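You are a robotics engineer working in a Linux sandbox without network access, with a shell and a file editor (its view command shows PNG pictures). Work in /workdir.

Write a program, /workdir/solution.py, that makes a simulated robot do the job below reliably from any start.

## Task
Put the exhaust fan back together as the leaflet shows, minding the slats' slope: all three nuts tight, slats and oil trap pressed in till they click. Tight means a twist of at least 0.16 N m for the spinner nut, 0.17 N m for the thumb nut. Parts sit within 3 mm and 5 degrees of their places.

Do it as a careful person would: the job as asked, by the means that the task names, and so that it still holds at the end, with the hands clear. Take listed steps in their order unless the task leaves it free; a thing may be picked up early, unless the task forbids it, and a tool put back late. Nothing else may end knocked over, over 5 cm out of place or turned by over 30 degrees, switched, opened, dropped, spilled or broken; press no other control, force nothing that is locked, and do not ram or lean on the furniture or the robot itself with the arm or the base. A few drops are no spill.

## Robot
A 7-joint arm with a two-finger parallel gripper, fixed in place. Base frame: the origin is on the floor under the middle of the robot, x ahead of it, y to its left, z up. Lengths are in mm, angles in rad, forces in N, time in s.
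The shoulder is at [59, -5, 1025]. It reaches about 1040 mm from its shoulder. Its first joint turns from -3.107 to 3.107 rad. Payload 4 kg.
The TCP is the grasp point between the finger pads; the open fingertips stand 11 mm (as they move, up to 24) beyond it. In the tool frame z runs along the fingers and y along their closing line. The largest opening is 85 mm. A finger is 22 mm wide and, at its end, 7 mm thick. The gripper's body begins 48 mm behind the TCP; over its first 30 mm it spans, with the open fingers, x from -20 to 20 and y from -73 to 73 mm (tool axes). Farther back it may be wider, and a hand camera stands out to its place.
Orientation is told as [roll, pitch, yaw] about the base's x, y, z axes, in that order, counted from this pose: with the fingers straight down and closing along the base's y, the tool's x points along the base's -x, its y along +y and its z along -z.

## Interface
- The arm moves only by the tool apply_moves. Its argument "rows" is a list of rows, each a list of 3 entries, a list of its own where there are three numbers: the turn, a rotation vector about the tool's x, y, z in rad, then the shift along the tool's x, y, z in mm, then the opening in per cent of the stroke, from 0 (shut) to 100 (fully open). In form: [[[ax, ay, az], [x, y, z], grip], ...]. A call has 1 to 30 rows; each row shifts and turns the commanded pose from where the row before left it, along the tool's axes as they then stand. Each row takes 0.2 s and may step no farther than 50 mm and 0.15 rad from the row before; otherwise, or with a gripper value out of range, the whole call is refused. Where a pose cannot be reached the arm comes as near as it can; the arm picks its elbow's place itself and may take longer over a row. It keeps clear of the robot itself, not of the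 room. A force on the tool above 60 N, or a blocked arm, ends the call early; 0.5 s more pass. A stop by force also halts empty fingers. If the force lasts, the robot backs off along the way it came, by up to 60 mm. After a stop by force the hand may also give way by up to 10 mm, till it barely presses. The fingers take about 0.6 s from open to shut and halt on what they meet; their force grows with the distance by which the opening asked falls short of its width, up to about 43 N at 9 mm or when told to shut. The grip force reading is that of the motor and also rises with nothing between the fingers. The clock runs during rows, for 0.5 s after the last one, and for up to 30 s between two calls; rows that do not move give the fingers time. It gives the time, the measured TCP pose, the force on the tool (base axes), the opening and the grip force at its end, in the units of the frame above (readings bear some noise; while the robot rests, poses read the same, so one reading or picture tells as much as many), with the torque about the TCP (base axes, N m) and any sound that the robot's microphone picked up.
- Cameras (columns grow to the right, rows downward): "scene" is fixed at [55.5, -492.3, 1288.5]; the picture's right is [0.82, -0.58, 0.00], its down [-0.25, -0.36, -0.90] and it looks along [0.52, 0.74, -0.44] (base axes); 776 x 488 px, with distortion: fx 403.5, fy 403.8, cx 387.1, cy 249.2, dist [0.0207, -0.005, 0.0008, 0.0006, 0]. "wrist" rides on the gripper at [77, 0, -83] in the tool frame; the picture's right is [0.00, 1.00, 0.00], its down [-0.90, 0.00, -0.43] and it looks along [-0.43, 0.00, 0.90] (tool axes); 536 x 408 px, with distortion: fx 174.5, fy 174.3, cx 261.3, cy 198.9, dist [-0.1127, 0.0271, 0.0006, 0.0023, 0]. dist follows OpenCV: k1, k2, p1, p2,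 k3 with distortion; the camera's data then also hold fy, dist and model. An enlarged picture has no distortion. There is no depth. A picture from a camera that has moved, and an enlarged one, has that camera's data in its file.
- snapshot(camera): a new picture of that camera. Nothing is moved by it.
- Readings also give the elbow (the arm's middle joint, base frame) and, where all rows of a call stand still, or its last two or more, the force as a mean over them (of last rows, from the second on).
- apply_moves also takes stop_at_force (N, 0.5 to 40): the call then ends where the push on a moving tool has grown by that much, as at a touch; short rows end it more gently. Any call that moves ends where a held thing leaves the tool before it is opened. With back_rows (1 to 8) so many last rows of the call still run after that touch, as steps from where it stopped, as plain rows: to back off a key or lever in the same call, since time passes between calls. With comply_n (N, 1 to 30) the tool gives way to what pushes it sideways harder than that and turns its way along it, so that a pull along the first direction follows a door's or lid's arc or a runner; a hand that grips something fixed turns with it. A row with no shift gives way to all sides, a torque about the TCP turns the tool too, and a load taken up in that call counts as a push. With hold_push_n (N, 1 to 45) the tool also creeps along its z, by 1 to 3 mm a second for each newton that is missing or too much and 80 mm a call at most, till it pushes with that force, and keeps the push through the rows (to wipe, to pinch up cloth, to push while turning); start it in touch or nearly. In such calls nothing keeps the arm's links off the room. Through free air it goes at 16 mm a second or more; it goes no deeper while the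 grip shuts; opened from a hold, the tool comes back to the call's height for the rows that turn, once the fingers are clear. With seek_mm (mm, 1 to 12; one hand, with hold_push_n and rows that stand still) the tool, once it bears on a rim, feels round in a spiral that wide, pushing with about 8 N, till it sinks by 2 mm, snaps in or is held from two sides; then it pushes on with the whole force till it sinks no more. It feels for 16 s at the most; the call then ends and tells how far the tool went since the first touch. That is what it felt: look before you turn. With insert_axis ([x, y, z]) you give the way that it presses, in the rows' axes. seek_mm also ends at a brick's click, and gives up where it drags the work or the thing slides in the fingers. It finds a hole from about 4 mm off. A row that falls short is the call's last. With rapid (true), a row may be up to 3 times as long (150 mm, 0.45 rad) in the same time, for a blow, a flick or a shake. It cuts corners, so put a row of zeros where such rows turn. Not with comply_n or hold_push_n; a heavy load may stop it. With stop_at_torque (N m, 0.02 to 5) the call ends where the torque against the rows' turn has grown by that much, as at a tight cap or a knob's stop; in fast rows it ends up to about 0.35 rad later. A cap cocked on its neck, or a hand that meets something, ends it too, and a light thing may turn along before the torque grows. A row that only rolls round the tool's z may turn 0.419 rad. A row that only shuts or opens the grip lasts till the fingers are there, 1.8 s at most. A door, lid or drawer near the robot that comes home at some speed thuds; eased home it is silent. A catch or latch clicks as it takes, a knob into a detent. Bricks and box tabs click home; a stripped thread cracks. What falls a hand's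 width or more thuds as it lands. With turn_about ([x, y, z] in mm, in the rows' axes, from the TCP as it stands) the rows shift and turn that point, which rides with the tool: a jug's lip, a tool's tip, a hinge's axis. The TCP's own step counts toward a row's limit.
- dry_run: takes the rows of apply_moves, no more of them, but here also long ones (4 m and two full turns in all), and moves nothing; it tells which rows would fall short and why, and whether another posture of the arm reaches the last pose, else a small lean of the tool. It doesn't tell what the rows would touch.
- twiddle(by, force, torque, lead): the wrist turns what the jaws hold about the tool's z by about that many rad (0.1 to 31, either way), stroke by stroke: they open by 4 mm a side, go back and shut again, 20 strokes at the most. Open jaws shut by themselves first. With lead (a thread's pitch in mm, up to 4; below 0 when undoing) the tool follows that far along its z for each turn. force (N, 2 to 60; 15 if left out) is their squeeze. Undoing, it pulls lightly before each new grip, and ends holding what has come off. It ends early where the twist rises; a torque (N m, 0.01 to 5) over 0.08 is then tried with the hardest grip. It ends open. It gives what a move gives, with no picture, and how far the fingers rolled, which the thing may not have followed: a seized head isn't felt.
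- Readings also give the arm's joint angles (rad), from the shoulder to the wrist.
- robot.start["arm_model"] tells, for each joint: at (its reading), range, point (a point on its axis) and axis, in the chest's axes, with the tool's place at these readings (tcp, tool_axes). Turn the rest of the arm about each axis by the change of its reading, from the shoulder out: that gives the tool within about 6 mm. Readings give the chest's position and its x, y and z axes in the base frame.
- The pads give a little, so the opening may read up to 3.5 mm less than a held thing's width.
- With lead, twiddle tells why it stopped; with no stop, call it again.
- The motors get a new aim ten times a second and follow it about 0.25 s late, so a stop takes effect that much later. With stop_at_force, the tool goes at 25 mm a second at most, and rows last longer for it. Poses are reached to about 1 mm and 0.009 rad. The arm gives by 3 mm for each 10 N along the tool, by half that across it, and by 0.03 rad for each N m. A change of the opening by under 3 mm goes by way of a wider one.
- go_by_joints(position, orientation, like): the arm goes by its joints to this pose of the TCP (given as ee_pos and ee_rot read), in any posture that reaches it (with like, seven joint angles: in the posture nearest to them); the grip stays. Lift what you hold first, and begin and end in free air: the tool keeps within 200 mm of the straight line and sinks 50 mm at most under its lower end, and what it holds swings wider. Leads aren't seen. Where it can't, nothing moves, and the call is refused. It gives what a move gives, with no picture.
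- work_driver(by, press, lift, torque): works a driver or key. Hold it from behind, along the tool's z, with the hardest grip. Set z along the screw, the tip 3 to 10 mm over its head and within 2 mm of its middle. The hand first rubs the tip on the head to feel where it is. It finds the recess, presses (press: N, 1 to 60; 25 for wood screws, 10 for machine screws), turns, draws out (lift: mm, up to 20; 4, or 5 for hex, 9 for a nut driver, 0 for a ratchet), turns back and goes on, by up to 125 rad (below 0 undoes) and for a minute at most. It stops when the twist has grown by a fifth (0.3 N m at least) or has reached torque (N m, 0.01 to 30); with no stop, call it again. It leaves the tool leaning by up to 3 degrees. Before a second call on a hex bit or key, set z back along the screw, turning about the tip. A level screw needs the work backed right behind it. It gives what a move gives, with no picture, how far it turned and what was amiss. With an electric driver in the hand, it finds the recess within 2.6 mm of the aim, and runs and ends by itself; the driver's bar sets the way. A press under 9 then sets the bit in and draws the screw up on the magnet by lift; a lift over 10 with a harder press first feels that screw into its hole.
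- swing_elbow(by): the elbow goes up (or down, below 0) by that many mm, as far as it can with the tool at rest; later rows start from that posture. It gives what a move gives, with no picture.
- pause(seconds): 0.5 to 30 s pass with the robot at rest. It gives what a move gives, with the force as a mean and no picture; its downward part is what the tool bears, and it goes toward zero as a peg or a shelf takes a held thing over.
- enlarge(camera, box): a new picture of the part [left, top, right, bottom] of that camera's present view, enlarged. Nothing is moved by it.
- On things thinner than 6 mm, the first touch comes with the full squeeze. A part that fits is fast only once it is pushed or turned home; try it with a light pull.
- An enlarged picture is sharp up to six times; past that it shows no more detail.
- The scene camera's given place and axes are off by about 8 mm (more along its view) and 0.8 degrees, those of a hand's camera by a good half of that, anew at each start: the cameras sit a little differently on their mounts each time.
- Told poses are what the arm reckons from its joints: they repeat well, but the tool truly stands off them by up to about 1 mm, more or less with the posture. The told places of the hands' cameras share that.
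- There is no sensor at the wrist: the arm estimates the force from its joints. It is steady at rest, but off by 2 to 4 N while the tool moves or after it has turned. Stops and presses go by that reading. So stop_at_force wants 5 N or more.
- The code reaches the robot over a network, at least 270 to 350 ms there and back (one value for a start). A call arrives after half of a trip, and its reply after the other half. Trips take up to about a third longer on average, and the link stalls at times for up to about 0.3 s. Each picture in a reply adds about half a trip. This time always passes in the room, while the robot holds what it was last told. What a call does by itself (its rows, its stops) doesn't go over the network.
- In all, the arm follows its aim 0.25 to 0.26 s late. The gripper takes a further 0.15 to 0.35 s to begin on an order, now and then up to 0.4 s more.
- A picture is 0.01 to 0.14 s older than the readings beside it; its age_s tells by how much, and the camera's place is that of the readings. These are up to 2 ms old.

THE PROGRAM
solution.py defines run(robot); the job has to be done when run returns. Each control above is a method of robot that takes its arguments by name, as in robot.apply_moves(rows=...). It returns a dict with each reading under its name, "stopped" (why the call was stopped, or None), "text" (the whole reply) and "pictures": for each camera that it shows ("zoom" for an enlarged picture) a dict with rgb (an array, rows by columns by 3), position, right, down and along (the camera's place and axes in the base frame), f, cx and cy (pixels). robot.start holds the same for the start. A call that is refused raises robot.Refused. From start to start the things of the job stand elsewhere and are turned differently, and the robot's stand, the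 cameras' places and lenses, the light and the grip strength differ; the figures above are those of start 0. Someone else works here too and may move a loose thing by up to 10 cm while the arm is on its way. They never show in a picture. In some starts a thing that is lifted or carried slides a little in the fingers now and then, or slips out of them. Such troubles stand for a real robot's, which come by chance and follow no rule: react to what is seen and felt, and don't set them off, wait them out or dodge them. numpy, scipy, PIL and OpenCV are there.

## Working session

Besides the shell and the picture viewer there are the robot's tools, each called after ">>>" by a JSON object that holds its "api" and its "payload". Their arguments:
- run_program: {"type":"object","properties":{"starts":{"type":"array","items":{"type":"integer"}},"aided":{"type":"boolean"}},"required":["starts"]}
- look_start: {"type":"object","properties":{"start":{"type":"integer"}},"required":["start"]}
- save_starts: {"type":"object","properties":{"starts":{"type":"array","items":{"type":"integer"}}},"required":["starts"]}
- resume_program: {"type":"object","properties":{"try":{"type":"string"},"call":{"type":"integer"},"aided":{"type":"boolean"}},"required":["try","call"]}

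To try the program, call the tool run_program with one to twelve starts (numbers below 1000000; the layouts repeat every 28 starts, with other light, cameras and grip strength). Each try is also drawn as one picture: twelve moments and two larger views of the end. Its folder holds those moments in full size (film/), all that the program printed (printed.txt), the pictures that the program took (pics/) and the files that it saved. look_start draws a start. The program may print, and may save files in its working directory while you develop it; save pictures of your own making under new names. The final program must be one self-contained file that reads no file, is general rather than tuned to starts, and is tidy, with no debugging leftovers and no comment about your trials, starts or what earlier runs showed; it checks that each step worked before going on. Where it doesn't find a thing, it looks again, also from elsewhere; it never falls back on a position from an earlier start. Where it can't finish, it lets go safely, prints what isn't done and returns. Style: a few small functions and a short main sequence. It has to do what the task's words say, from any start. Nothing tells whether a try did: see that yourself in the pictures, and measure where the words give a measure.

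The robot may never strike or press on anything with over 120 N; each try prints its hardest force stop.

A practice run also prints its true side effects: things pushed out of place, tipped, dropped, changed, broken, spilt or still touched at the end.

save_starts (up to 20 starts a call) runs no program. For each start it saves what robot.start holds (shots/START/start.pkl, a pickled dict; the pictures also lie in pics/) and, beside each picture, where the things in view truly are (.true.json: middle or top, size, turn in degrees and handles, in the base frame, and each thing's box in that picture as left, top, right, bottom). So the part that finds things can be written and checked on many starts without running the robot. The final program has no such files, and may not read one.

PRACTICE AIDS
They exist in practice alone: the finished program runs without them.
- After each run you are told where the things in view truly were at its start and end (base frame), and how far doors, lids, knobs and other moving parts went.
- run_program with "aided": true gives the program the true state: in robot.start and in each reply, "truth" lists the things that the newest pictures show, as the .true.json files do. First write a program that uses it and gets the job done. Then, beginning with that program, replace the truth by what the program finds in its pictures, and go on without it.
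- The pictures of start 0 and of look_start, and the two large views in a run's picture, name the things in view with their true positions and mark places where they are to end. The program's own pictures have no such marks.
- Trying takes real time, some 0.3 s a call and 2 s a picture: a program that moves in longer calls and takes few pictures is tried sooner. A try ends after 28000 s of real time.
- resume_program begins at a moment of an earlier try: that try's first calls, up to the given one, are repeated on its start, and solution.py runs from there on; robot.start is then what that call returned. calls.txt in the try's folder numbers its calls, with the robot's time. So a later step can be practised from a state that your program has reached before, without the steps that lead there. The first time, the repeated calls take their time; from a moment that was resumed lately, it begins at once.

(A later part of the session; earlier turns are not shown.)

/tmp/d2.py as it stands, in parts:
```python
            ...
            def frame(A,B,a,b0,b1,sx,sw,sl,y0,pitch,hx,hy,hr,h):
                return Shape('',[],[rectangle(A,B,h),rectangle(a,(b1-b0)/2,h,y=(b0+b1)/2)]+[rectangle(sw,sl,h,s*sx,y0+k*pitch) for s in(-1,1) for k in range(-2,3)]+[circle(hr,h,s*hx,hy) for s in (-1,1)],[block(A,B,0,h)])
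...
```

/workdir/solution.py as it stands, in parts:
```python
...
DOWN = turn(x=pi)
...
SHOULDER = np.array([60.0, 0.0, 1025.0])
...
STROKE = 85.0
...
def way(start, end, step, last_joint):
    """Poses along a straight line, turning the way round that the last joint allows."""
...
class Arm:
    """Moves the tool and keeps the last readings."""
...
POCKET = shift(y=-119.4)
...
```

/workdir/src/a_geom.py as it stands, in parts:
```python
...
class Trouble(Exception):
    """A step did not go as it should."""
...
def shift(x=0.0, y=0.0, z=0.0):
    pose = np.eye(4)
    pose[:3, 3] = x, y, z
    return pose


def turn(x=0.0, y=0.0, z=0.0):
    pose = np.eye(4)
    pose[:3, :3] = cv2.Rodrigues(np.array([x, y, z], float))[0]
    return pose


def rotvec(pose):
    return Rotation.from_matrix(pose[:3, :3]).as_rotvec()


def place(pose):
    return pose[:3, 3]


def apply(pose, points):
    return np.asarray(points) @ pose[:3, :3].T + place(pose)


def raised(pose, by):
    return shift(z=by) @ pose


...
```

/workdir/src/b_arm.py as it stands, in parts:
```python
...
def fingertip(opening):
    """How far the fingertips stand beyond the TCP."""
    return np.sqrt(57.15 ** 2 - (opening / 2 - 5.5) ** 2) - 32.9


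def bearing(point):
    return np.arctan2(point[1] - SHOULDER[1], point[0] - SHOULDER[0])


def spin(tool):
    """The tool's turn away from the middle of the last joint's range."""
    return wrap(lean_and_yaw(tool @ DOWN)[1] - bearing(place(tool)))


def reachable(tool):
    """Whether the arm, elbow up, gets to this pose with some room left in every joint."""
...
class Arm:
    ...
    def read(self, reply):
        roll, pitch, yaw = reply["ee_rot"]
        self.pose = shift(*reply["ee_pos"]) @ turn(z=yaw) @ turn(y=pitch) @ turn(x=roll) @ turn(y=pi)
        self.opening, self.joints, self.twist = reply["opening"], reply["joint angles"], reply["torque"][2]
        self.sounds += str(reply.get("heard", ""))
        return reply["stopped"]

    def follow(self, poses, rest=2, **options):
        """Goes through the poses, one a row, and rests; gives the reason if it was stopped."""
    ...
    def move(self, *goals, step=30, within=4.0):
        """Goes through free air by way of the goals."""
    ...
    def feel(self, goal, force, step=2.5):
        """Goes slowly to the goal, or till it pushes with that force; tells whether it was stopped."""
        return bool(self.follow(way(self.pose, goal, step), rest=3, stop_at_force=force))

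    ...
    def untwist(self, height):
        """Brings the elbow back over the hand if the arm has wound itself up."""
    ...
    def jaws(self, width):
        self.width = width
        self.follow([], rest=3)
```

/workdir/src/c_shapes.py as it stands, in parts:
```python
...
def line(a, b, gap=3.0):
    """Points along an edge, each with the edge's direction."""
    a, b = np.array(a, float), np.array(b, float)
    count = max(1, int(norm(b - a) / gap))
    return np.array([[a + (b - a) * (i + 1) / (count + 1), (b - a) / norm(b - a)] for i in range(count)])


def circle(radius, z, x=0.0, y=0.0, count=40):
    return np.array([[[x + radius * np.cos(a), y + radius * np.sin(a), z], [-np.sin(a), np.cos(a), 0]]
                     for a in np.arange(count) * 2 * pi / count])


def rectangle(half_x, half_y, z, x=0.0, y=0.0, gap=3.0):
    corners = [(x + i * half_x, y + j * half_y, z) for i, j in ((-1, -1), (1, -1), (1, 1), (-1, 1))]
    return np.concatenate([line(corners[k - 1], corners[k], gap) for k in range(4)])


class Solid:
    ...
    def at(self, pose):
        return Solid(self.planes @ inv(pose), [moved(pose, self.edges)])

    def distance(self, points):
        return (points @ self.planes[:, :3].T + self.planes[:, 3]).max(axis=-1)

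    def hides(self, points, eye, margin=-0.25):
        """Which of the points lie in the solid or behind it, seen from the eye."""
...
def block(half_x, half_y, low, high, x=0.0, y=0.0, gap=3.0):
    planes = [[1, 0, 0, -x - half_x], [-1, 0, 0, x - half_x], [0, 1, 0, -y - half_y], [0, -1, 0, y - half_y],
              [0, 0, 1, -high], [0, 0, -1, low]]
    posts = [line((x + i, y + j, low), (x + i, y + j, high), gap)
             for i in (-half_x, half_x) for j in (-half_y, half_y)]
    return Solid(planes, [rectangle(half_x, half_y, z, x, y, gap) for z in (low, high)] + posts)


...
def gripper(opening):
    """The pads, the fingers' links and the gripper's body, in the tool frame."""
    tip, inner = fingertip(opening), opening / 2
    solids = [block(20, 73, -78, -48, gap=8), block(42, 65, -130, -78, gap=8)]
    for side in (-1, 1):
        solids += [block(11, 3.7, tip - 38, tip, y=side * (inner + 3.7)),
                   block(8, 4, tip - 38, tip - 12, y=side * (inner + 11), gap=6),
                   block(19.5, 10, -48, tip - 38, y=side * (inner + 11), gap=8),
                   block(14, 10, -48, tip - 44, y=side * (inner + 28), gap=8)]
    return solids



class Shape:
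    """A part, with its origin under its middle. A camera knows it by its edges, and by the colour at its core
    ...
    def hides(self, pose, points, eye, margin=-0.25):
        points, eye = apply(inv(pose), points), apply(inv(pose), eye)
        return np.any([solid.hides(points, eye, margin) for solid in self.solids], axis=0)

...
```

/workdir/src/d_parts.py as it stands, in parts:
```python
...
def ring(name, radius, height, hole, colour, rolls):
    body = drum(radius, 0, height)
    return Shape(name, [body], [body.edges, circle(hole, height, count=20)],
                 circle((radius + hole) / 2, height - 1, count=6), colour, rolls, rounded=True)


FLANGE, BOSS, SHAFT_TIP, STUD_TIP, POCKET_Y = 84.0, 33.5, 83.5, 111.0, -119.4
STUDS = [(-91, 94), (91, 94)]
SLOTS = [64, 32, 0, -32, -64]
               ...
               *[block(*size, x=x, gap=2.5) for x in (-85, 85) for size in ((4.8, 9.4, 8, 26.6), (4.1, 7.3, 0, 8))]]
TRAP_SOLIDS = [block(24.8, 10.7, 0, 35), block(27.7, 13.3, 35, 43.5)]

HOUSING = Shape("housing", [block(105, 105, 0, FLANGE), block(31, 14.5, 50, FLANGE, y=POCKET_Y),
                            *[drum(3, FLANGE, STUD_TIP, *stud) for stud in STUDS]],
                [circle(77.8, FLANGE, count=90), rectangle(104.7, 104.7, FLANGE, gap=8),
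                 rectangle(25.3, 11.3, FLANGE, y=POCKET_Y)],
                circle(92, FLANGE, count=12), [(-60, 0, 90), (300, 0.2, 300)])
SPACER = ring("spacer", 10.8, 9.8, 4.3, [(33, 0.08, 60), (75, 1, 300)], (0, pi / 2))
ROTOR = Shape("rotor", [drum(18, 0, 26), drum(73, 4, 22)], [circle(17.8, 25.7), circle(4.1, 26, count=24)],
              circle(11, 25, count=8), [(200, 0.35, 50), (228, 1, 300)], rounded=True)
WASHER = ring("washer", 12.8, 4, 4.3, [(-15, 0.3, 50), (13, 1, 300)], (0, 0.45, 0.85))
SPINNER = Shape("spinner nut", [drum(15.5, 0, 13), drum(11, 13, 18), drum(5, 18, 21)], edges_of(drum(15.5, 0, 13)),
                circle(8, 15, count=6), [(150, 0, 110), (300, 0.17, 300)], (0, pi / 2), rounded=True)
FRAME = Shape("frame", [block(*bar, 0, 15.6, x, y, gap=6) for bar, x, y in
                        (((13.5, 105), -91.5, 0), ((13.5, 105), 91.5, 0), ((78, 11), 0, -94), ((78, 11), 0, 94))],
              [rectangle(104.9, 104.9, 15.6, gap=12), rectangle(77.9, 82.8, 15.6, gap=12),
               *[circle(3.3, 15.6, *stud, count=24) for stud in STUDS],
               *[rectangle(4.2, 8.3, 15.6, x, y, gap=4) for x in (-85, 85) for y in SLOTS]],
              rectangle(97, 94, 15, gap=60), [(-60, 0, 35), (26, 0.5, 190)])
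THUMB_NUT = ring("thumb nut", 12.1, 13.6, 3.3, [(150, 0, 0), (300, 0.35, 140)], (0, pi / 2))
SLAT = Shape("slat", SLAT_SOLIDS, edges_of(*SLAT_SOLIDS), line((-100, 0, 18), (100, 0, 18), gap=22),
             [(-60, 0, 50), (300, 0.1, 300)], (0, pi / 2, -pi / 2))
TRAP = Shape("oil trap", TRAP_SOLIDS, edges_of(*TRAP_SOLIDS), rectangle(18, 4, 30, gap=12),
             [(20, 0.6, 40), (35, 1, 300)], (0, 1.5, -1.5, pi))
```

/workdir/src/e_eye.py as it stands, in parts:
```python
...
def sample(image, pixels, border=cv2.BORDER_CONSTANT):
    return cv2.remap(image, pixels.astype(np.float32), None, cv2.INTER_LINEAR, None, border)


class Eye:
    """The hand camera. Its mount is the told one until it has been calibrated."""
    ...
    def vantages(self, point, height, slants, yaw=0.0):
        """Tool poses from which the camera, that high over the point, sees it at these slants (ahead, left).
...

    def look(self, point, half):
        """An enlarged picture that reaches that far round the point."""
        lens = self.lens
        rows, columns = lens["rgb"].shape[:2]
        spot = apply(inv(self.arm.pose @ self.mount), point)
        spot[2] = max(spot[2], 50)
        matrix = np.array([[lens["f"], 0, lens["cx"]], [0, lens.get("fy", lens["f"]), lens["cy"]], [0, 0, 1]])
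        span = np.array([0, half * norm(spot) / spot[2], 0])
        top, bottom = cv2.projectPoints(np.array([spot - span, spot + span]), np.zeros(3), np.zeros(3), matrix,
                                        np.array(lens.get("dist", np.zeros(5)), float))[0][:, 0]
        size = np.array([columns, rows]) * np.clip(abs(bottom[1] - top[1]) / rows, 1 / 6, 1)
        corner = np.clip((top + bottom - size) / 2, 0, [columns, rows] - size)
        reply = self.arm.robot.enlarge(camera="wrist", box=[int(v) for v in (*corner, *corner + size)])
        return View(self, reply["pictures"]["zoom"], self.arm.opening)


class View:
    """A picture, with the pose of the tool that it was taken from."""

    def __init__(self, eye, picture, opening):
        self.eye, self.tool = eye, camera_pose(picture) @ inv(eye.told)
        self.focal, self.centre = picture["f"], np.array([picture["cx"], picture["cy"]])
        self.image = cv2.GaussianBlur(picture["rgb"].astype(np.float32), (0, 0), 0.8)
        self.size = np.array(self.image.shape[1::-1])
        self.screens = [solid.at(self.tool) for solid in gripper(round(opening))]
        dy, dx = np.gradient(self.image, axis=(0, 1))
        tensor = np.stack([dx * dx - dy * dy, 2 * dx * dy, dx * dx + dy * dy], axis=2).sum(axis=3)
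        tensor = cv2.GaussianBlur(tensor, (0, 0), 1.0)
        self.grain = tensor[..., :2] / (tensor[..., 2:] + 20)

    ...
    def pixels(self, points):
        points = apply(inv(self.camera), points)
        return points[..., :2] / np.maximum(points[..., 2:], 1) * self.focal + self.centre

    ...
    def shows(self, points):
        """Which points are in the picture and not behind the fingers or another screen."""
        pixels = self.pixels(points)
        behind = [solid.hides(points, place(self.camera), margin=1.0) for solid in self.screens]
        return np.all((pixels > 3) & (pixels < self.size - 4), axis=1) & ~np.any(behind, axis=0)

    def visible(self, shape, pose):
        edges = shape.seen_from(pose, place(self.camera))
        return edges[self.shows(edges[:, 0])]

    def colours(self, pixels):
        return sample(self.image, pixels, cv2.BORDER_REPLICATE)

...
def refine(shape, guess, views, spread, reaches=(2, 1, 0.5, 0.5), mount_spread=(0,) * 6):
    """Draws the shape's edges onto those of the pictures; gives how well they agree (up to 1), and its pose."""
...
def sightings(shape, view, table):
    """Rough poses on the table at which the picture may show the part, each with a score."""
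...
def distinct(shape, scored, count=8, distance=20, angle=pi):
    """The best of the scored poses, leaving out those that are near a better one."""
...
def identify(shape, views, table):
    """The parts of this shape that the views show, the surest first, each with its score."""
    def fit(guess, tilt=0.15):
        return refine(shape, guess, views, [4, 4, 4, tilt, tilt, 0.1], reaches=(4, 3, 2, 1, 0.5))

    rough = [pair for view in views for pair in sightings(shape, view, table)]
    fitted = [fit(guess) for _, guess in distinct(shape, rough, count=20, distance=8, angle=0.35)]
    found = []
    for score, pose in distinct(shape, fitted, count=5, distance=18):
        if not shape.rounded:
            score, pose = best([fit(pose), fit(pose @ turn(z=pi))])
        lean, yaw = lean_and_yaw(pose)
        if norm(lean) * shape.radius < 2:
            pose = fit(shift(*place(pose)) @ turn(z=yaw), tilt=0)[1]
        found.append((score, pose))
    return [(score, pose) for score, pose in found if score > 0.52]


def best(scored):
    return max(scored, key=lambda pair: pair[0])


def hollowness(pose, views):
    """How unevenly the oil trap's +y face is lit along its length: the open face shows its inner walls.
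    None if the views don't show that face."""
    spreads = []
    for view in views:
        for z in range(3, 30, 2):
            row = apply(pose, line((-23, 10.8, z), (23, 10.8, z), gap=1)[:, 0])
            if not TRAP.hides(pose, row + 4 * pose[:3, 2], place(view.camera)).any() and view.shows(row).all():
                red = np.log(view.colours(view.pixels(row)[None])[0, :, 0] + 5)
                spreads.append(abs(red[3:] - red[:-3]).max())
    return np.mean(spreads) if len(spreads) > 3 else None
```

```bash
cd /workdir && python - <<'EOF'
s=open('src/e_eye.py').read()
s=s.replace('''    """How unevenly the oil trap's +y face is lit along its length: the open face shows its inner walls.
    None if the views don't show that face."""''','''    """Above 0 if the oil trap's +y face shows inner walls, below 0 if it is smooth, 0 if it isn't seen."""''')
s=s.replace("return np.mean(spreads) if len(spreads) > 3 else None","return np.mean(spreads) - 0.2 if len(spreads) > 3 else 0.0")
s=s.replace('''        if not shape.rounded:
            score, pose = best([fit(pose), fit(pose @ turn(z=pi))])
''','''        if shape is TRAP:
            pose = max(pose, pose @ turn(z=pi), key=lambda either: hollowness(either, views))
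        elif not shape.rounded:
            score, pose = best([fit(pose), fit(pose @ turn(z=pi))])
''')
s=s.replace("def look(self, point, half):","def look(self, point, half, screens=()):").replace('''reaches that far round the point."""''','''reaches that far round the point. Screens are (shape, pose) that hide things."""''')
s=s.replace('self.arm.opening)\n\n\nclass View','self.arm.opening, screens)\n\n\nclass View')
s=s.replace("def __init__(self, eye, picture, opening):","def __init__(self, eye, picture, opening, screens=()):")
s=s.replace("self.screens = [solid.at(self.tool) for solid in gripper(round(opening))]","self.screens = gripper(round(opening)) + [solid.at(inv(self.tool) @ pose)\n                                                  for shape, pose in screens for solid in shape.solids]")
s=s.replace('''        pixels = self.pixels(points)
        behind = [solid.hides(points, place(self.camera), margin=1.0) for solid in self.screens]''','''        pixels, points = self.pixels(points), apply(inv(self.tool), points)
        behind = [solid.hides(points, place(self.eye.mount), margin=0.7) for solid in self.screens]''')
open('src/e_eye.py','w').write(s)
s=open('src/c_shapes.py').read()
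s=s.replace("solids = [block(20, 73, -78, -48, gap=8), block(42, 65, -130, -78, gap=8)]","solids = [block(20, 45, -78, -48, gap=8), block(14, 70, -90, -48, gap=8), block(30, 40, -95, -78, gap=8),\n              block(38, 42, -140, -95, gap=8)]")
open('src/c_shapes.py','w').write(s)
s=open('src/d_parts.py').read()
s=s.replace('''TRAP_SOLIDS =''','''WALLS = [block(*size, 0, FLANGE, y=78 + size[1], gap=8).at(turn(z=yaw + k * pi / 2))
         for k in range(4) for yaw, size in ((0, (105, 13.5)), (pi / 4, (32, 19)))]
TRAP_SOLIDS =''').replace("[block(105, 105, 0, FLANGE), block(31","[*WALLS, block(31")
s=s.replace('''SPACER = ring(''','''POCKET = Shape("pocket", HOUSING.solids[8:9],
               [rectangle(*size, FLANGE, y=POCKET_Y, gap=2) for size in ((25.3, 11.3), (30.8, 14.4))],
               circle(13, FLANGE, y=POCKET_Y), HOUSING.colour)
SPACER = ring(''')
s=s.replace("FLANGE, BOSS, SHAFT_TIP, STUD_TIP, POCKET_Y = 84.0, 33.5, 83.5, 111.0, -119.4","FLANGE, STUD_TIP, POCKET_Y = 84.0, 111.0, -119.4")
open('src/d_parts.py','w').write(s)
EOF
cat > src/f_plan.py <<'EOF'


# ---------------------------------------------------------------- choosing a grip

Grip = namedtuple("Grip", "tool width spare cost")
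UPPER_HAND = [block(32, 26, -125, -68, x=72, gap=8), block(64, 48, -260, -140, x=16, gap=12)]
YAWS = np.arange(24) * pi / 12


def pinch(width, tip, yaw, lean=0.0, spare=12.0, cost=0.0):
    """A grip in the part's frame, turned by yaw: the fingertips are at tip, and the tool leans about its closing
    line. The fingers come in wider by spare."""
    tool = turn(z=yaw) @ shift(*tip) @ turn(y=-lean) @ DOWN @ shift(z=-fingertip(width))
    return Grip(tool, width, spare, cost + 2 * abs(lean))


def either_way(grips):
    return grips + [grip._replace(tool=grip.tool @ turn(z=pi), cost=grip.cost + 0.1) for grip in grips]


def round_grips(width, low, most_lean, offset=5.0):
    """Grips from all sides, with the lowest corner of a fingertip that high over the part's foot."""
    return [pinch(width, (offset * min(1, 4 * lean), 0, low + 11 * np.sin(lean)), yaw, lean)
            for lean in np.arange(0, most_lean, 0.1) for yaw in YAWS]


def slat_grips():
    """Along the middle block with the tips clear of the blade, across that block, or on the blade itself."""
    along = [pinch(12, (-3, 0, 18.5 + 10.2 * np.cos(lean) - 11 * np.sin(lean)), pi / 2, lean,
                   cost=3 * abs(lean - 0.3) - 2 * lean) for lean in (0, 0.15, 0.3, 0.45, 0.6, 0.75)]
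    across = [pinch(19.5, (0, 0, 27), 0, lean, spare=7, cost=0.6) for lean in (0, -0.15, 0.15, -0.3, 0.3)]
    blade = [Grip(shift(x, 0, 18.2) @ turn(x=0.75 - pi / 2) @ pinch(2.2, (0, 0, 2), 0).tool, 2.2, 6, 3) for x in (-20, 20)]
    return either_way(along + across + blade)


GRIPS = {
    SPACER: round_grips(22, 2.0, 0.85),
    ROTOR: round_grips(36, 16, 0.55),
    WASHER: round_grips(25.5, 0.3, 0.75, offset=6),
    SPINNER: round_grips(31, 3.0, 0.85),
    FRAME: either_way([pinch(width, (0, 105 - width / 2, 2.5 + 11 * abs(np.sin(lean))), yaw, lean, 9, cost)
                       for width, yaw, cost in ((27, pi / 2, 0), (27, -pi / 2, 0), (22, 0, 0), (22, pi, 0.3))
                       for lean in np.arange(-0.4, 0.45, 0.1)]),
    THUMB_NUT: round_grips(24.5, 3.0, 0.85),
    SLAT: slat_grips(),
    TRAP: either_way([pinch(width, (depth * np.sin(lean), 0, 39.5 - depth * np.cos(lean)), yaw + flip, lean, spare)
                      for width, depth, yaw, spare in ((56, 5, pi / 2, 14), (27, 5, 0, 10))
                      for flip in (0, pi) for lean in np.arange(0, 0.95, 0.1)]),
}


def clearance(tool, opening, obstacles, table):
    """The least distance from the hand to the obstacles, each (shape, pose), and from its body to the table."""
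    hand = gripper(round(opening)) + UPPER_HAND
    outline = np.concatenate([solid.edges[:, 0] for solid in hand])
    gaps = [apply(tool, outline[outline[:, 2] < -10])[:, 2].min() - table - 8]
    for shape, pose in obstacles:
        between = inv(pose) @ tool
        points = apply(between, outline)
        points = points[norm(points - shape.middle, axis=1) < shape.radius + 40]
        if len(points):
            hull = apply(inv(between), shape.hull)
            gaps += [solid.distance(points).min() for solid in shape.solids]
            gaps += [solid.distance(hull).min() for solid in hand]
    return min(gaps)


def unevenness(shape, pose, grip, views):
    """How much the views show of edges, such as a tray's rim, right under the fingers."""
    inner, tip = grip.width / 2, fingertip(grip.width)
    points = apply(pose @ grip.tool, [(x, side * (inner + y), tip) for side in (-1, 1) for x in np.linspace(-11, 11, 9)
                                      for y in np.linspace(3, 9 + grip.spare / 2, 6)])
    points = points[points[:, 2] < apply(pose, shape.hull)[:, 2].min() + 14]
    strengths = [0.0]
    for view in views if len(points) else []:
        seen = points[~shape.hides(pose, points, place(view.camera), margin=2.0)]
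        if len(seen):
            strengths.append(np.mean(norm(sample(view.grain, view.pixels(seen)[None])[0], axis=1) ** 2))
    return sum(strengths) / len(views)


def free_grips(shape, pose, views, obstacles, table):
    """Yields the grips that the arm can take on the part as it lies, the best first."""
    rated = []
    for grip in GRIPS[shape]:
        tool, wide = pose @ grip.tool, (grip.width + grip.spare) / 2 + 7.5
        corners = apply(tool, [(x, y, fingertip(grip.width)) for x in (-11, 11) for y in (-wide, wide)])
        if (tool[2, 2] < -0.55 and corners[:, 2].min() > apply(pose, shape.hull)[:, 2].min() - 0.5
                and reachable(tool) and reachable(raised(tool, 25))):
            gap = clearance(tool, grip.width + grip.spare, obstacles, table)
            if gap > 1:
                rated.append((grip.cost + 0.1 * abs(spin(tool)) + 3 * (1 + tool[2, 2]) + 2 / min(gap, 8)
                              + 8 * shape.rounded * abs(tool[2, 1]) + 12 * unevenness(shape, pose, grip, views), grip))
    return [grip for _, grip in sorted(rated, key=lambda pair: pair[0])]
EOF
cat > src/g_job.py <<'EOF'


# ---------------------------------------------------------------- finding things

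CARRY = 200.0


class Bench:
    """What is known of the work: the housing's pose, the loose and the fitted parts, the part in the hand
    (its shape, and the tool's pose in its frame), and places that have been cleared (pose, half width)."""

    def __init__(self, robot):
        self.arm = Arm(robot)
        self.eye = Eye(self.arm)
        self.fan, self.held = None, None
        self.loose, self.fitted, self.clearings, self.surveys = {}, [], [], 0

    @property
    def table(self):
        return self.fan[2, 3]

    def assembly(self):
        return [(HOUSING, self.fan)] + [(shape, self.fan @ seat) for shape, seat in self.fitted]

    def missing(self, step):
        return len(step.seats) - sum(shape is step.shape for shape, _ in self.fitted)

    def obstacles(self):
        return self.assembly() + [(shape, pose) for shape, found in self.loose.items()
                                  for score, pose in found if score > 0.55]

    def travel(self, tool):
        self.arm.travel(tool, self.table + CARRY)

    def views(self, point, height, half, slants=((0, 0),), yaw=0.0, screens=()):
        """Pictures of the point, one from each slant."""
        views = []
        for tool in self.eye.vantages(point, height, slants, yaw):
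            self.arm.travel(tool, tool[2, 3] if self.fan is None else self.table + CARRY - 30)
            views.append(self.eye.look(point, half, screens))
        return views


def find_housing(bench):
    """Finds the housing, and calibrates the hand camera's mount and colours on it."""
    bench.arm.untwist(SHOULDER[2] + 80)
    for ahead in (0.15, 0.7, -0.4, 1.2, -0.9):
        point = apply(shift(*SHOULDER) @ turn(z=ahead), [590, 0, -285])
        rough = [pair for view in bench.views(point, 480, 300) for pair in sightings(HOUSING, view, point[2])]
        for _, pose in distinct(HOUSING, rough, count=1):
            views = [view for yaw, ahead, left in ((-1.5, 0.45, 0), (0, 0, 0.5), (1.5, 0.45, 0)) for view in
                     bench.views(apply(pose, [0, 0, FLANGE]), 240, 145, [(ahead, left), (-ahead, -left)], yaw)]
            for reaches in ((16, 12, 8, 6, 4, 3), (3, 2, 1, 0.5, 0.5)):
                pose = best([refine(HOUSING, pose @ turn(z=k * pi / 2), views, [9, 9, 9, 0, 0, 0.1], reaches[:2])
                             for k in range(4)])[1]
                score, pose = refine(HOUSING, pose, views, [9, 9, 9, 0, 0, 0.1], reaches, [5, 5, 5, 0.02, 0.02, 0.02])
            if score > 0.75:
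                white = np.median([view.colours(view.pixels(apply(pose, HOUSING.core))[None]) for view in views],
                                  axis=(0, 1, 2))
                bench.fan, bench.eye.white = pose, white / white[1]
                return
            bench.eye.mount = bench.eye.told
    raise Trouble("the housing is not to be seen")


def survey(bench):
    """Looks over the table round the housing, each time from other places, and notes where parts seem to lie."""
    middle = shift(*place(bench.fan)) @ turn(z=bearing(place(bench.fan)))
    forward, left = ((0, 0), (50, 110), (-50, -110))[bench.surveys % 3]
    bench.surveys += 1
    views = [view for x, side in ((100, -1), (-160, 1)) for y in range(-440, 441, 220)
             for view in bench.views(apply(middle, [x + forward, side * y + left, 0]), 420, 205)]
    fan = block(105, 105, 0, FLANGE + 40 * (len(bench.fitted) > 4)).at(bench.fan)
    for step in STEPS:
        shape, count = step.shape, bench.missing(step)
        found = [(score, pose) for view in views if count for score, pose in sightings(shape, view, bench.table)
                 if not fan.hides(apply(pose, [shape.middle]), place(view.camera))[0]]
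        bench.loose[shape] = distinct(shape, found, count + 2, distance=25)


def inspect(bench, shape, rough):
    """Looks closely, from both sides, where a part was sighted; gives its pose, or None, and the views."""
    point = apply(rough, shape.middle)
    across = 0.0 if shape.rounded or shape is FRAME else np.arctan2(rough[1, 0], rough[0, 0]) - bearing(point)
    slant = apply(turn(z=across), [0.2, 0.45, 0] if shape is TRAP else [0, 0.35, 0])[:2]
    views = bench.views(point, 270, 0.9 * shape.radius + 35, [slant, -slant], screens=bench.assembly())
    found = identify(shape, views, bench.table) if views else []
    found.sort(key=lambda pair: norm(apply(pair[1], shape.middle) - point))
    if not found:
        return None, views
    unseen = [(score, pose) for score, pose in bench.loose[shape]
              if all(norm(apply(pose, shape.middle) - apply(other, shape.middle)) > 25 for _, other in found)]
    bench.loose[shape] = found[1:] + unseen
    return found[0][1], views


def locate(bench, shape):
    """The pose of a loose part of this shape, upright ones first, and the views that show it."""
    for _ in range(4):
        while bench.loose.get(shape):
            bench.loose[shape].sort(key=lambda pair: pair[0] + 0.2 * pair[1][2, 2])
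            pose, views = inspect(bench, shape, bench.loose[shape].pop()[1])
            if pose is not None and shape.rounded and pose[2, 2] < 0.999:
                pose = pose @ turn(z=np.arctan2(pose[2, 1], pose[2, 0]))
            if pose is not None:
                return pose, views
        survey(bench)
    raise Trouble(f"no {shape.name} is to be seen")


def track(bench, step, seat):
    """Measures the housing's pose anew from where the hand is, by the edges nearest to the seat."""
    shape, offset = step.landmark, shift(z=FLANGE + 0.4) if step.landmark is FRAME else np.eye(4)
    screens = [pair for pair in bench.assembly()[1:] if pair[0] is not shape]
    if bench.held:
        screens.append((step.shape, bench.arm.pose @ inv(bench.held.tool)))
    point, half = (place(seat) * [1, 1, 0] + [0, 0, FLANGE], 45) if shape is POCKET else ([0, 0, FLANGE], 130)
    view = bench.eye.look(apply(bench.fan, point), half, screens)
    spread = [2, 2, 0.1, 0, 0, 0.002] if shape is POCKET else [2, 2, 1, 0, 0, 0.02]
    score, pose = refine(shape, bench.fan @ offset, [view], spread, (3, 2, 1, 0.5, 0.5)[shape is POCKET:])
    if score < 0.45:
        raise Trouble("the housing is not where it was")
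    bench.fan = pose @ inv(offset)


def height_on(bench, step, seat, views):
    """How high over its seat the views show a part, or None if there is none."""
    score, pose = best([refine(step.shape, raised(bench.fan @ seat, rise), views, [0.3, 0.3, 2, 0.01, 0.01, 0.003])
                        for rise in np.arange(0, step.depth + 3, 3)])
    return pose[2, 3] - (bench.fan @ seat)[2, 3] if score > 0.4 else None


# ---------------------------------------------------------------- handling

def arrival(bench, shape, grip, pose, depth=20.0, slack=0.0):
    """The pose, turned if the part is round, at which this grip can lower it from that depth above; or None.
    The hand may have to let go that slack short of it."""
    poses = [pose @ turn(z=yaw) for yaw in (YAWS if shape.rounded else [0])]
    for pose in sorted(poses, key=lambda pose: abs(spin(pose @ grip.tool))):
        tool = pose @ grip.tool
        if (tool[2, 2] < -0.55 and reachable(tool) and reachable(raised(tool, depth + 10))
                and clearance(raised(tool, slack), grip.width + 5, bench.obstacles(), bench.table) > -0.5):
            return pose
    return None


def fitting_grip(bench, step, seats, pose, views=()):
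    """A grip that takes the part from this pose right into one of the seats, and that seat; or None."""
    grips = free_grips(step.shape, pose, views, bench.obstacles(), bench.table)
    for seat in sorted(seats, key=lambda seat: -norm(place(bench.fan @ seat) - SHOULDER)):
        for grip in grips[:40]:
            if grip.width > 5 and arrival(bench, step.shape, grip, bench.fan @ seat, step.depth, step.slack) is not None:
                return grip, seat
    return None


def resting_places(bench, shape):
    """Upright poses for the part inside the cleared places, those at an easy reach first."""
    poses = []
    for clearing, half in bench.clearings:
        options = [shift(x * half, y * half) @ turn(z=yaw) for x in (-0.5, 0, 0.5) for y in (-0.5, 0, 0.5)
                   for yaw in YAWS[:1 if shape.rounded else None:3]]
        poses += [clearing @ option for option in options if abs(apply(option, shape.hull)[:, :2]).max() < half]
    return sorted(poses, key=lambda pose: abs(norm((place(pose) - SHOULDER)[:2]) - 560))


def turning_grip(bench, step, seats, pose, views):
    """A grip with which the part can be stood up where a fitting grip can be taken, and that pose."""
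    grips = free_grips(step.shape, pose, views, bench.obstacles(), bench.table)
    for grip in grips[:20]:
        for rest in resting_places(bench, step.shape):
            rest = arrival(bench, step.shape, grip, rest)
            if rest is not None and fitting_grip(bench, step, seats, rest):
                return grip, rest
    raise Trouble(f"the {step.shape.name} can't be gripped where it lies")


def look_in_hand(bench, shape, spread, reaches):
    """Measures how the part sits in the fingers; gives the score and the part's pose in the tool frame."""
    pose = inv(bench.held.tool)
    view = bench.eye.look(apply(bench.arm.pose @ pose, shape.middle), 0.8 * shape.radius + 16)
    view.tool = np.eye(4)
    return refine(shape, pose, [view], spread, reaches)


def pick(bench, shape, pose, views, grip):
    arm = bench.arm
    arm.width = grip.width + grip.spare
    bench.travel(pose @ grip.tool @ shift(z=-40))
    view = bench.eye.look(apply(pose, shape.middle), 0.9 * shape.radius + 20, bench.assembly())
    if len(view.visible(shape, pose)) > 20 and refine(shape, pose, [view], [1, 1, 1, 0, 0, 0.01])[0] < 0.4:
        raise Trouble(f"the {shape.name} is no longer where it was")
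    pose = refine(shape, pose, [*views, view], [1, 1, 1, 0, 0, 0.01 * (not shape.rounded)])[1]
    tool = pose @ grip.tool
    blocked = arm.feel(tool @ shift(z=-12), 20, step=5)
    if shape is WASHER and not blocked:
        arm.feel(tool @ shift(z=5), 8, step=1.5)
        sunk = place(inv(tool) @ arm.pose)[2] + fingertip(arm.opening) - fingertip(grip.width)
        arm.follow([tool @ shift(z=sunk - 0.2)])
    elif not blocked:
        arm.feel(tool, 15)
    if place(inv(tool) @ arm.pose)[2] < -2.5:
        raise Trouble(f"the fingers don't get down round the {shape.name}")
    arm.jaws(0)
    if not max(0.3, grip.width - 4) < arm.opening < grip.width + 3:
        raise Trouble(f"the fingers missed the {shape.name}")
    bench.held = grip._replace(tool=inv(pose) @ arm.pose)
    roll = 0.03 * (not shape.rounded)
    bench.held = grip._replace(tool=inv(look_in_hand(bench, shape, [0.5, 1, 0.05, roll, 0.003, roll], (2, 1, 0.5, 0.3))[1]))
    if pose[2, 2] > 0.999 and shape in (ROTOR, FRAME):
        bench.clearings.append((pose, 100 if shape is FRAME else 45))
    arm.move(raised(arm.pose, 30), step=8)


def release(bench):
    """Opens the fingers and draws them back."""
    bench.arm.jaws(min(STROKE, bench.arm.opening + (bench.held.spare if bench.held else 8)))
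    bench.held = None
    bench.arm.move(bench.arm.pose @ shift(z=-40), step=10)


def put_down(bench, pose):
    tool = pose @ bench.held.tool
    bench.travel(raised(tool, 15))
    bench.arm.feel(raised(tool, -1.5), 10)
    release(bench)


def fetch(bench, step, seats):
    """Picks a part up so that it can go into one of the seats; gives that seat."""
    for _ in range(3):
        pose, views = locate(bench, step.shape)
        choice = fitting_grip(bench, step, seats, pose, views)
        grip, goal = choice or turning_grip(bench, step, seats, pose, views)
        pick(bench, step.shape, pose, views, grip)
        if choice:
            return goal
        put_down(bench, goal)
    raise Trouble(f"the {step.shape.name} won't stand up")


def line_up(bench, step, seat):
    """Brings the held part just over its seat, by sight; gives the tool's pose for the seated part."""
    def seated():
        pose = arrival(bench, step.shape, bench.held, bench.fan @ seat, step.depth - 6, step.slack + 2)
        if pose is None:
            raise Trouble(f"the {step.shape.name} can't be fitted as it is held")
        return pose @ bench.held.tool

    bench.travel(raised(seated(), step.depth + 14))
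    score, pose = look_in_hand(bench, step.shape, [0.5, 0.5, 0.5, 0.03, 0.03, 0.03 * (not step.shape.rounded)], (3, 2, 1, 0.5, 0.3))
    track(bench, step, seat)
    tool = seated()
    bench.arm.move(raised(tool, step.depth + 3), step=4, within=0.45)
    return tool


def insert(bench, step, seat):
    """Lowers the held part into its seat, feeling for the way in if it meets a rim."""
    arm = bench.arm
    for _ in range(3):
        tool = line_up(bench, step, seat)
        short = next((rise for rise in np.arange(0, step.slack)
                      if clearance(raised(tool, rise), bench.held.width + 8, bench.assembly(), bench.table) > 1.5), step.slack)
        arm.sounds = ""
        arm.feel(raised(tool, max(step.depth - 8, short - 3)), 10, step=1.5)
        if arm.pose[2, 3] - tool[2, 3] > max(step.depth - 3, short + 1.5):
            arm.follow([], rest=5, hold_push_n=8, seek_mm=3, insert_axis=(-arm.pose[2, :3]).tolist())
            tool = raised(arm.pose, tool[2, 3] - arm.pose[2, 3])
        if arm.pose[2, 3] - tool[2, 3] < max(step.depth - 3, short + 1.5):
            arm.feel(raised(tool, short - 3), 15)
        if arm.pose[2, 3] - tool[2, 3] < short + 1.5:
            return
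        arm.move(raised(tool, step.depth + 10), step=5)
    raise Trouble(f"the {step.shape.name} doesn't go in")


# ---------------------------------------------------------------- fastening

TIGHT = 0.25


def stroke_range(nut, grip):
    """The yaws round the nut's axis through which the tool can go in one clockwise stroke."""
    centre = -spin(nut @ grip.tool)
    yaws = centre + np.arange(24, -25, -1) * 0.1
    bad = [k for k, yaw in enumerate(yaws) if not reachable(nut @ turn(z=yaw) @ grip.tool)]
    return yaws[max([k + 1 for k in bad if k <= 24], default=0):min([k for k in bad if k >= 24], default=49)]


def screw(bench, step, seat):
    """Screws a nut down stroke by stroke, till it bears a twist of TIGHT."""
    arm, nut = bench.arm, bench.fan @ seat
    pitch = 1.25 if step.shape is SPINNER else 1.0
    upright = max(GRIPS[step.shape][::len(YAWS)], key=lambda grip: len(stroke_range(raised(nut, 10), grip)) - 4 * grip.cost)
    grip = bench.held or upright
    rise = (arm.pose @ inv(grip.tool))[2, 3] - nut[2, 3] - 1
    bench.held = None

    def tool(yaw, rise):
        return raised(nut, max(rise, 0)) @ turn(z=yaw) @ grip.tool

    snug, turned = False, 0.0
    while turned < 2 * pi * (step.depth + 4) / pitch:
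        yaws = stroke_range(raised(nut, 10), grip)
        now = spin(arm.pose) - spin(nut @ grip.tool)
        pace = 1 if grip.cost else 4
        roll(arm, [tool(yaw, rise) for yaw in yaws[yaws > now][::pace][::-1]] or [tool(yaws[0], rise)])
        arm.jaws(0)
        yaws = yaws[0] - np.arange(1, 20) * 0.02 if snug else yaws[::min(pace, 3)]
        stopped = roll(arm, [tool(yaw, rise - (yaws[0] - yaw) * pitch / (2 * pi)) for yaw in yaws], stop_at_torque=TIGHT + 0.05)
        stroke = yaws[0] - spin(arm.pose) + spin(nut @ grip.tool)
        rise, turned, twist = rise - stroke * pitch / (2 * pi), turned + stroke + 0.1, arm.twist
        arm.jaws(grip.width + 8)
        twist -= arm.twist
        if snug and twist > TIGHT:
            return
        snug, grip = twist > 0.12 or stopped and twist > 0.06, upright
    raise Trouble(f"the {step.shape.name} doesn't get tight")


def roll(arm, poses, **options):
    """Follows poses round a nut. Long turns go in rows of their own, since only a pure roll may be that quick."""
    rows = [arm.pose]
    for pose in poses:
        twist = rotvec(inv(rows[-1]) @ pose)
        rows += [rows[-1] @ turn(z=twist[2])] if 0.14 < abs(twist[2]) < 0.415 and norm(twist[:2]) < 0.02 else way(rows[-1], pose, 10)
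    return arm.follow(rows[1:] + poses[-1:], rest=1, **options)


def press(bench, step, seat):
    """Presses on the part with shut fingers till it clicks, unless it has clicked already."""
    arm = bench.arm
    if bench.held:
        release(bench)
    if "snap" in arm.sounds:
        return
    top = raised(bench.fan @ seat, 2 * step.shape.middle[2])
    tools = [shift(*place(top)) @ pinch(0, (8 * bool(lean), 0, 11 * np.sin(lean)), bearing(place(top)), lean).tool
             for lean in np.arange(0, 0.75, 0.1)]
    tool = next((tool for tool in tools if reachable(raised(tool, 20))), tools[-1])
    arm.jaws(0)
    arm.move(raised(tool, 25))
    for depth in (3, 7, 11):
        arm.feel(raised(tool, -depth), 35)
        if "snap" in arm.sounds:
            break
    arm.move(raised(tool, 30), step=10)


def check(bench, step, seat):
    """Looks whether the part sits in its place."""
    track(bench, step, seat)
    view = bench.eye.look(apply(bench.fan @ seat, step.shape.middle), 0.9 * step.shape.radius + 20)
    height = height_on(bench, step, seat, [view])
    if height is None or height > 2:
        raise Trouble(f"the {step.shape.name} is not seen in its place")


# ---------------------------------------------------------------- the job

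# A part goes down by depth from where it first meets the fan, and may be let go slack short of its seat.
Step = namedtuple("Step", "shape seats depth slack landmark fasten")
STEPS = [Step(SPACER, [shift(z=33.7)], 50, 25, HOUSING, None),
         Step(ROTOR, [shift(z=43.7)], 40, 0, HOUSING, None),
         Step(WASHER, [shift(z=69.7)], 14, 5, HOUSING, None),
         Step(SPINNER, [shift(z=73.7)], 10, 0, HOUSING, screw),
         Step(FRAME, [shift(z=84.4)], 27, 0, HOUSING, None),
         Step(THUMB_NUT, [shift(*stud, 100.3) for stud in STUDS], 11, 0, FRAME, screw),
         Step(SLAT, [shift(0, y, 92.4) for y in SLOTS], 8, 0, FRAME, press),
         Step(TRAP, [shift(0, POCKET_Y, 49.3)], 35, 22, POCKET, press)]
EOF
```

```text
(no output)
```

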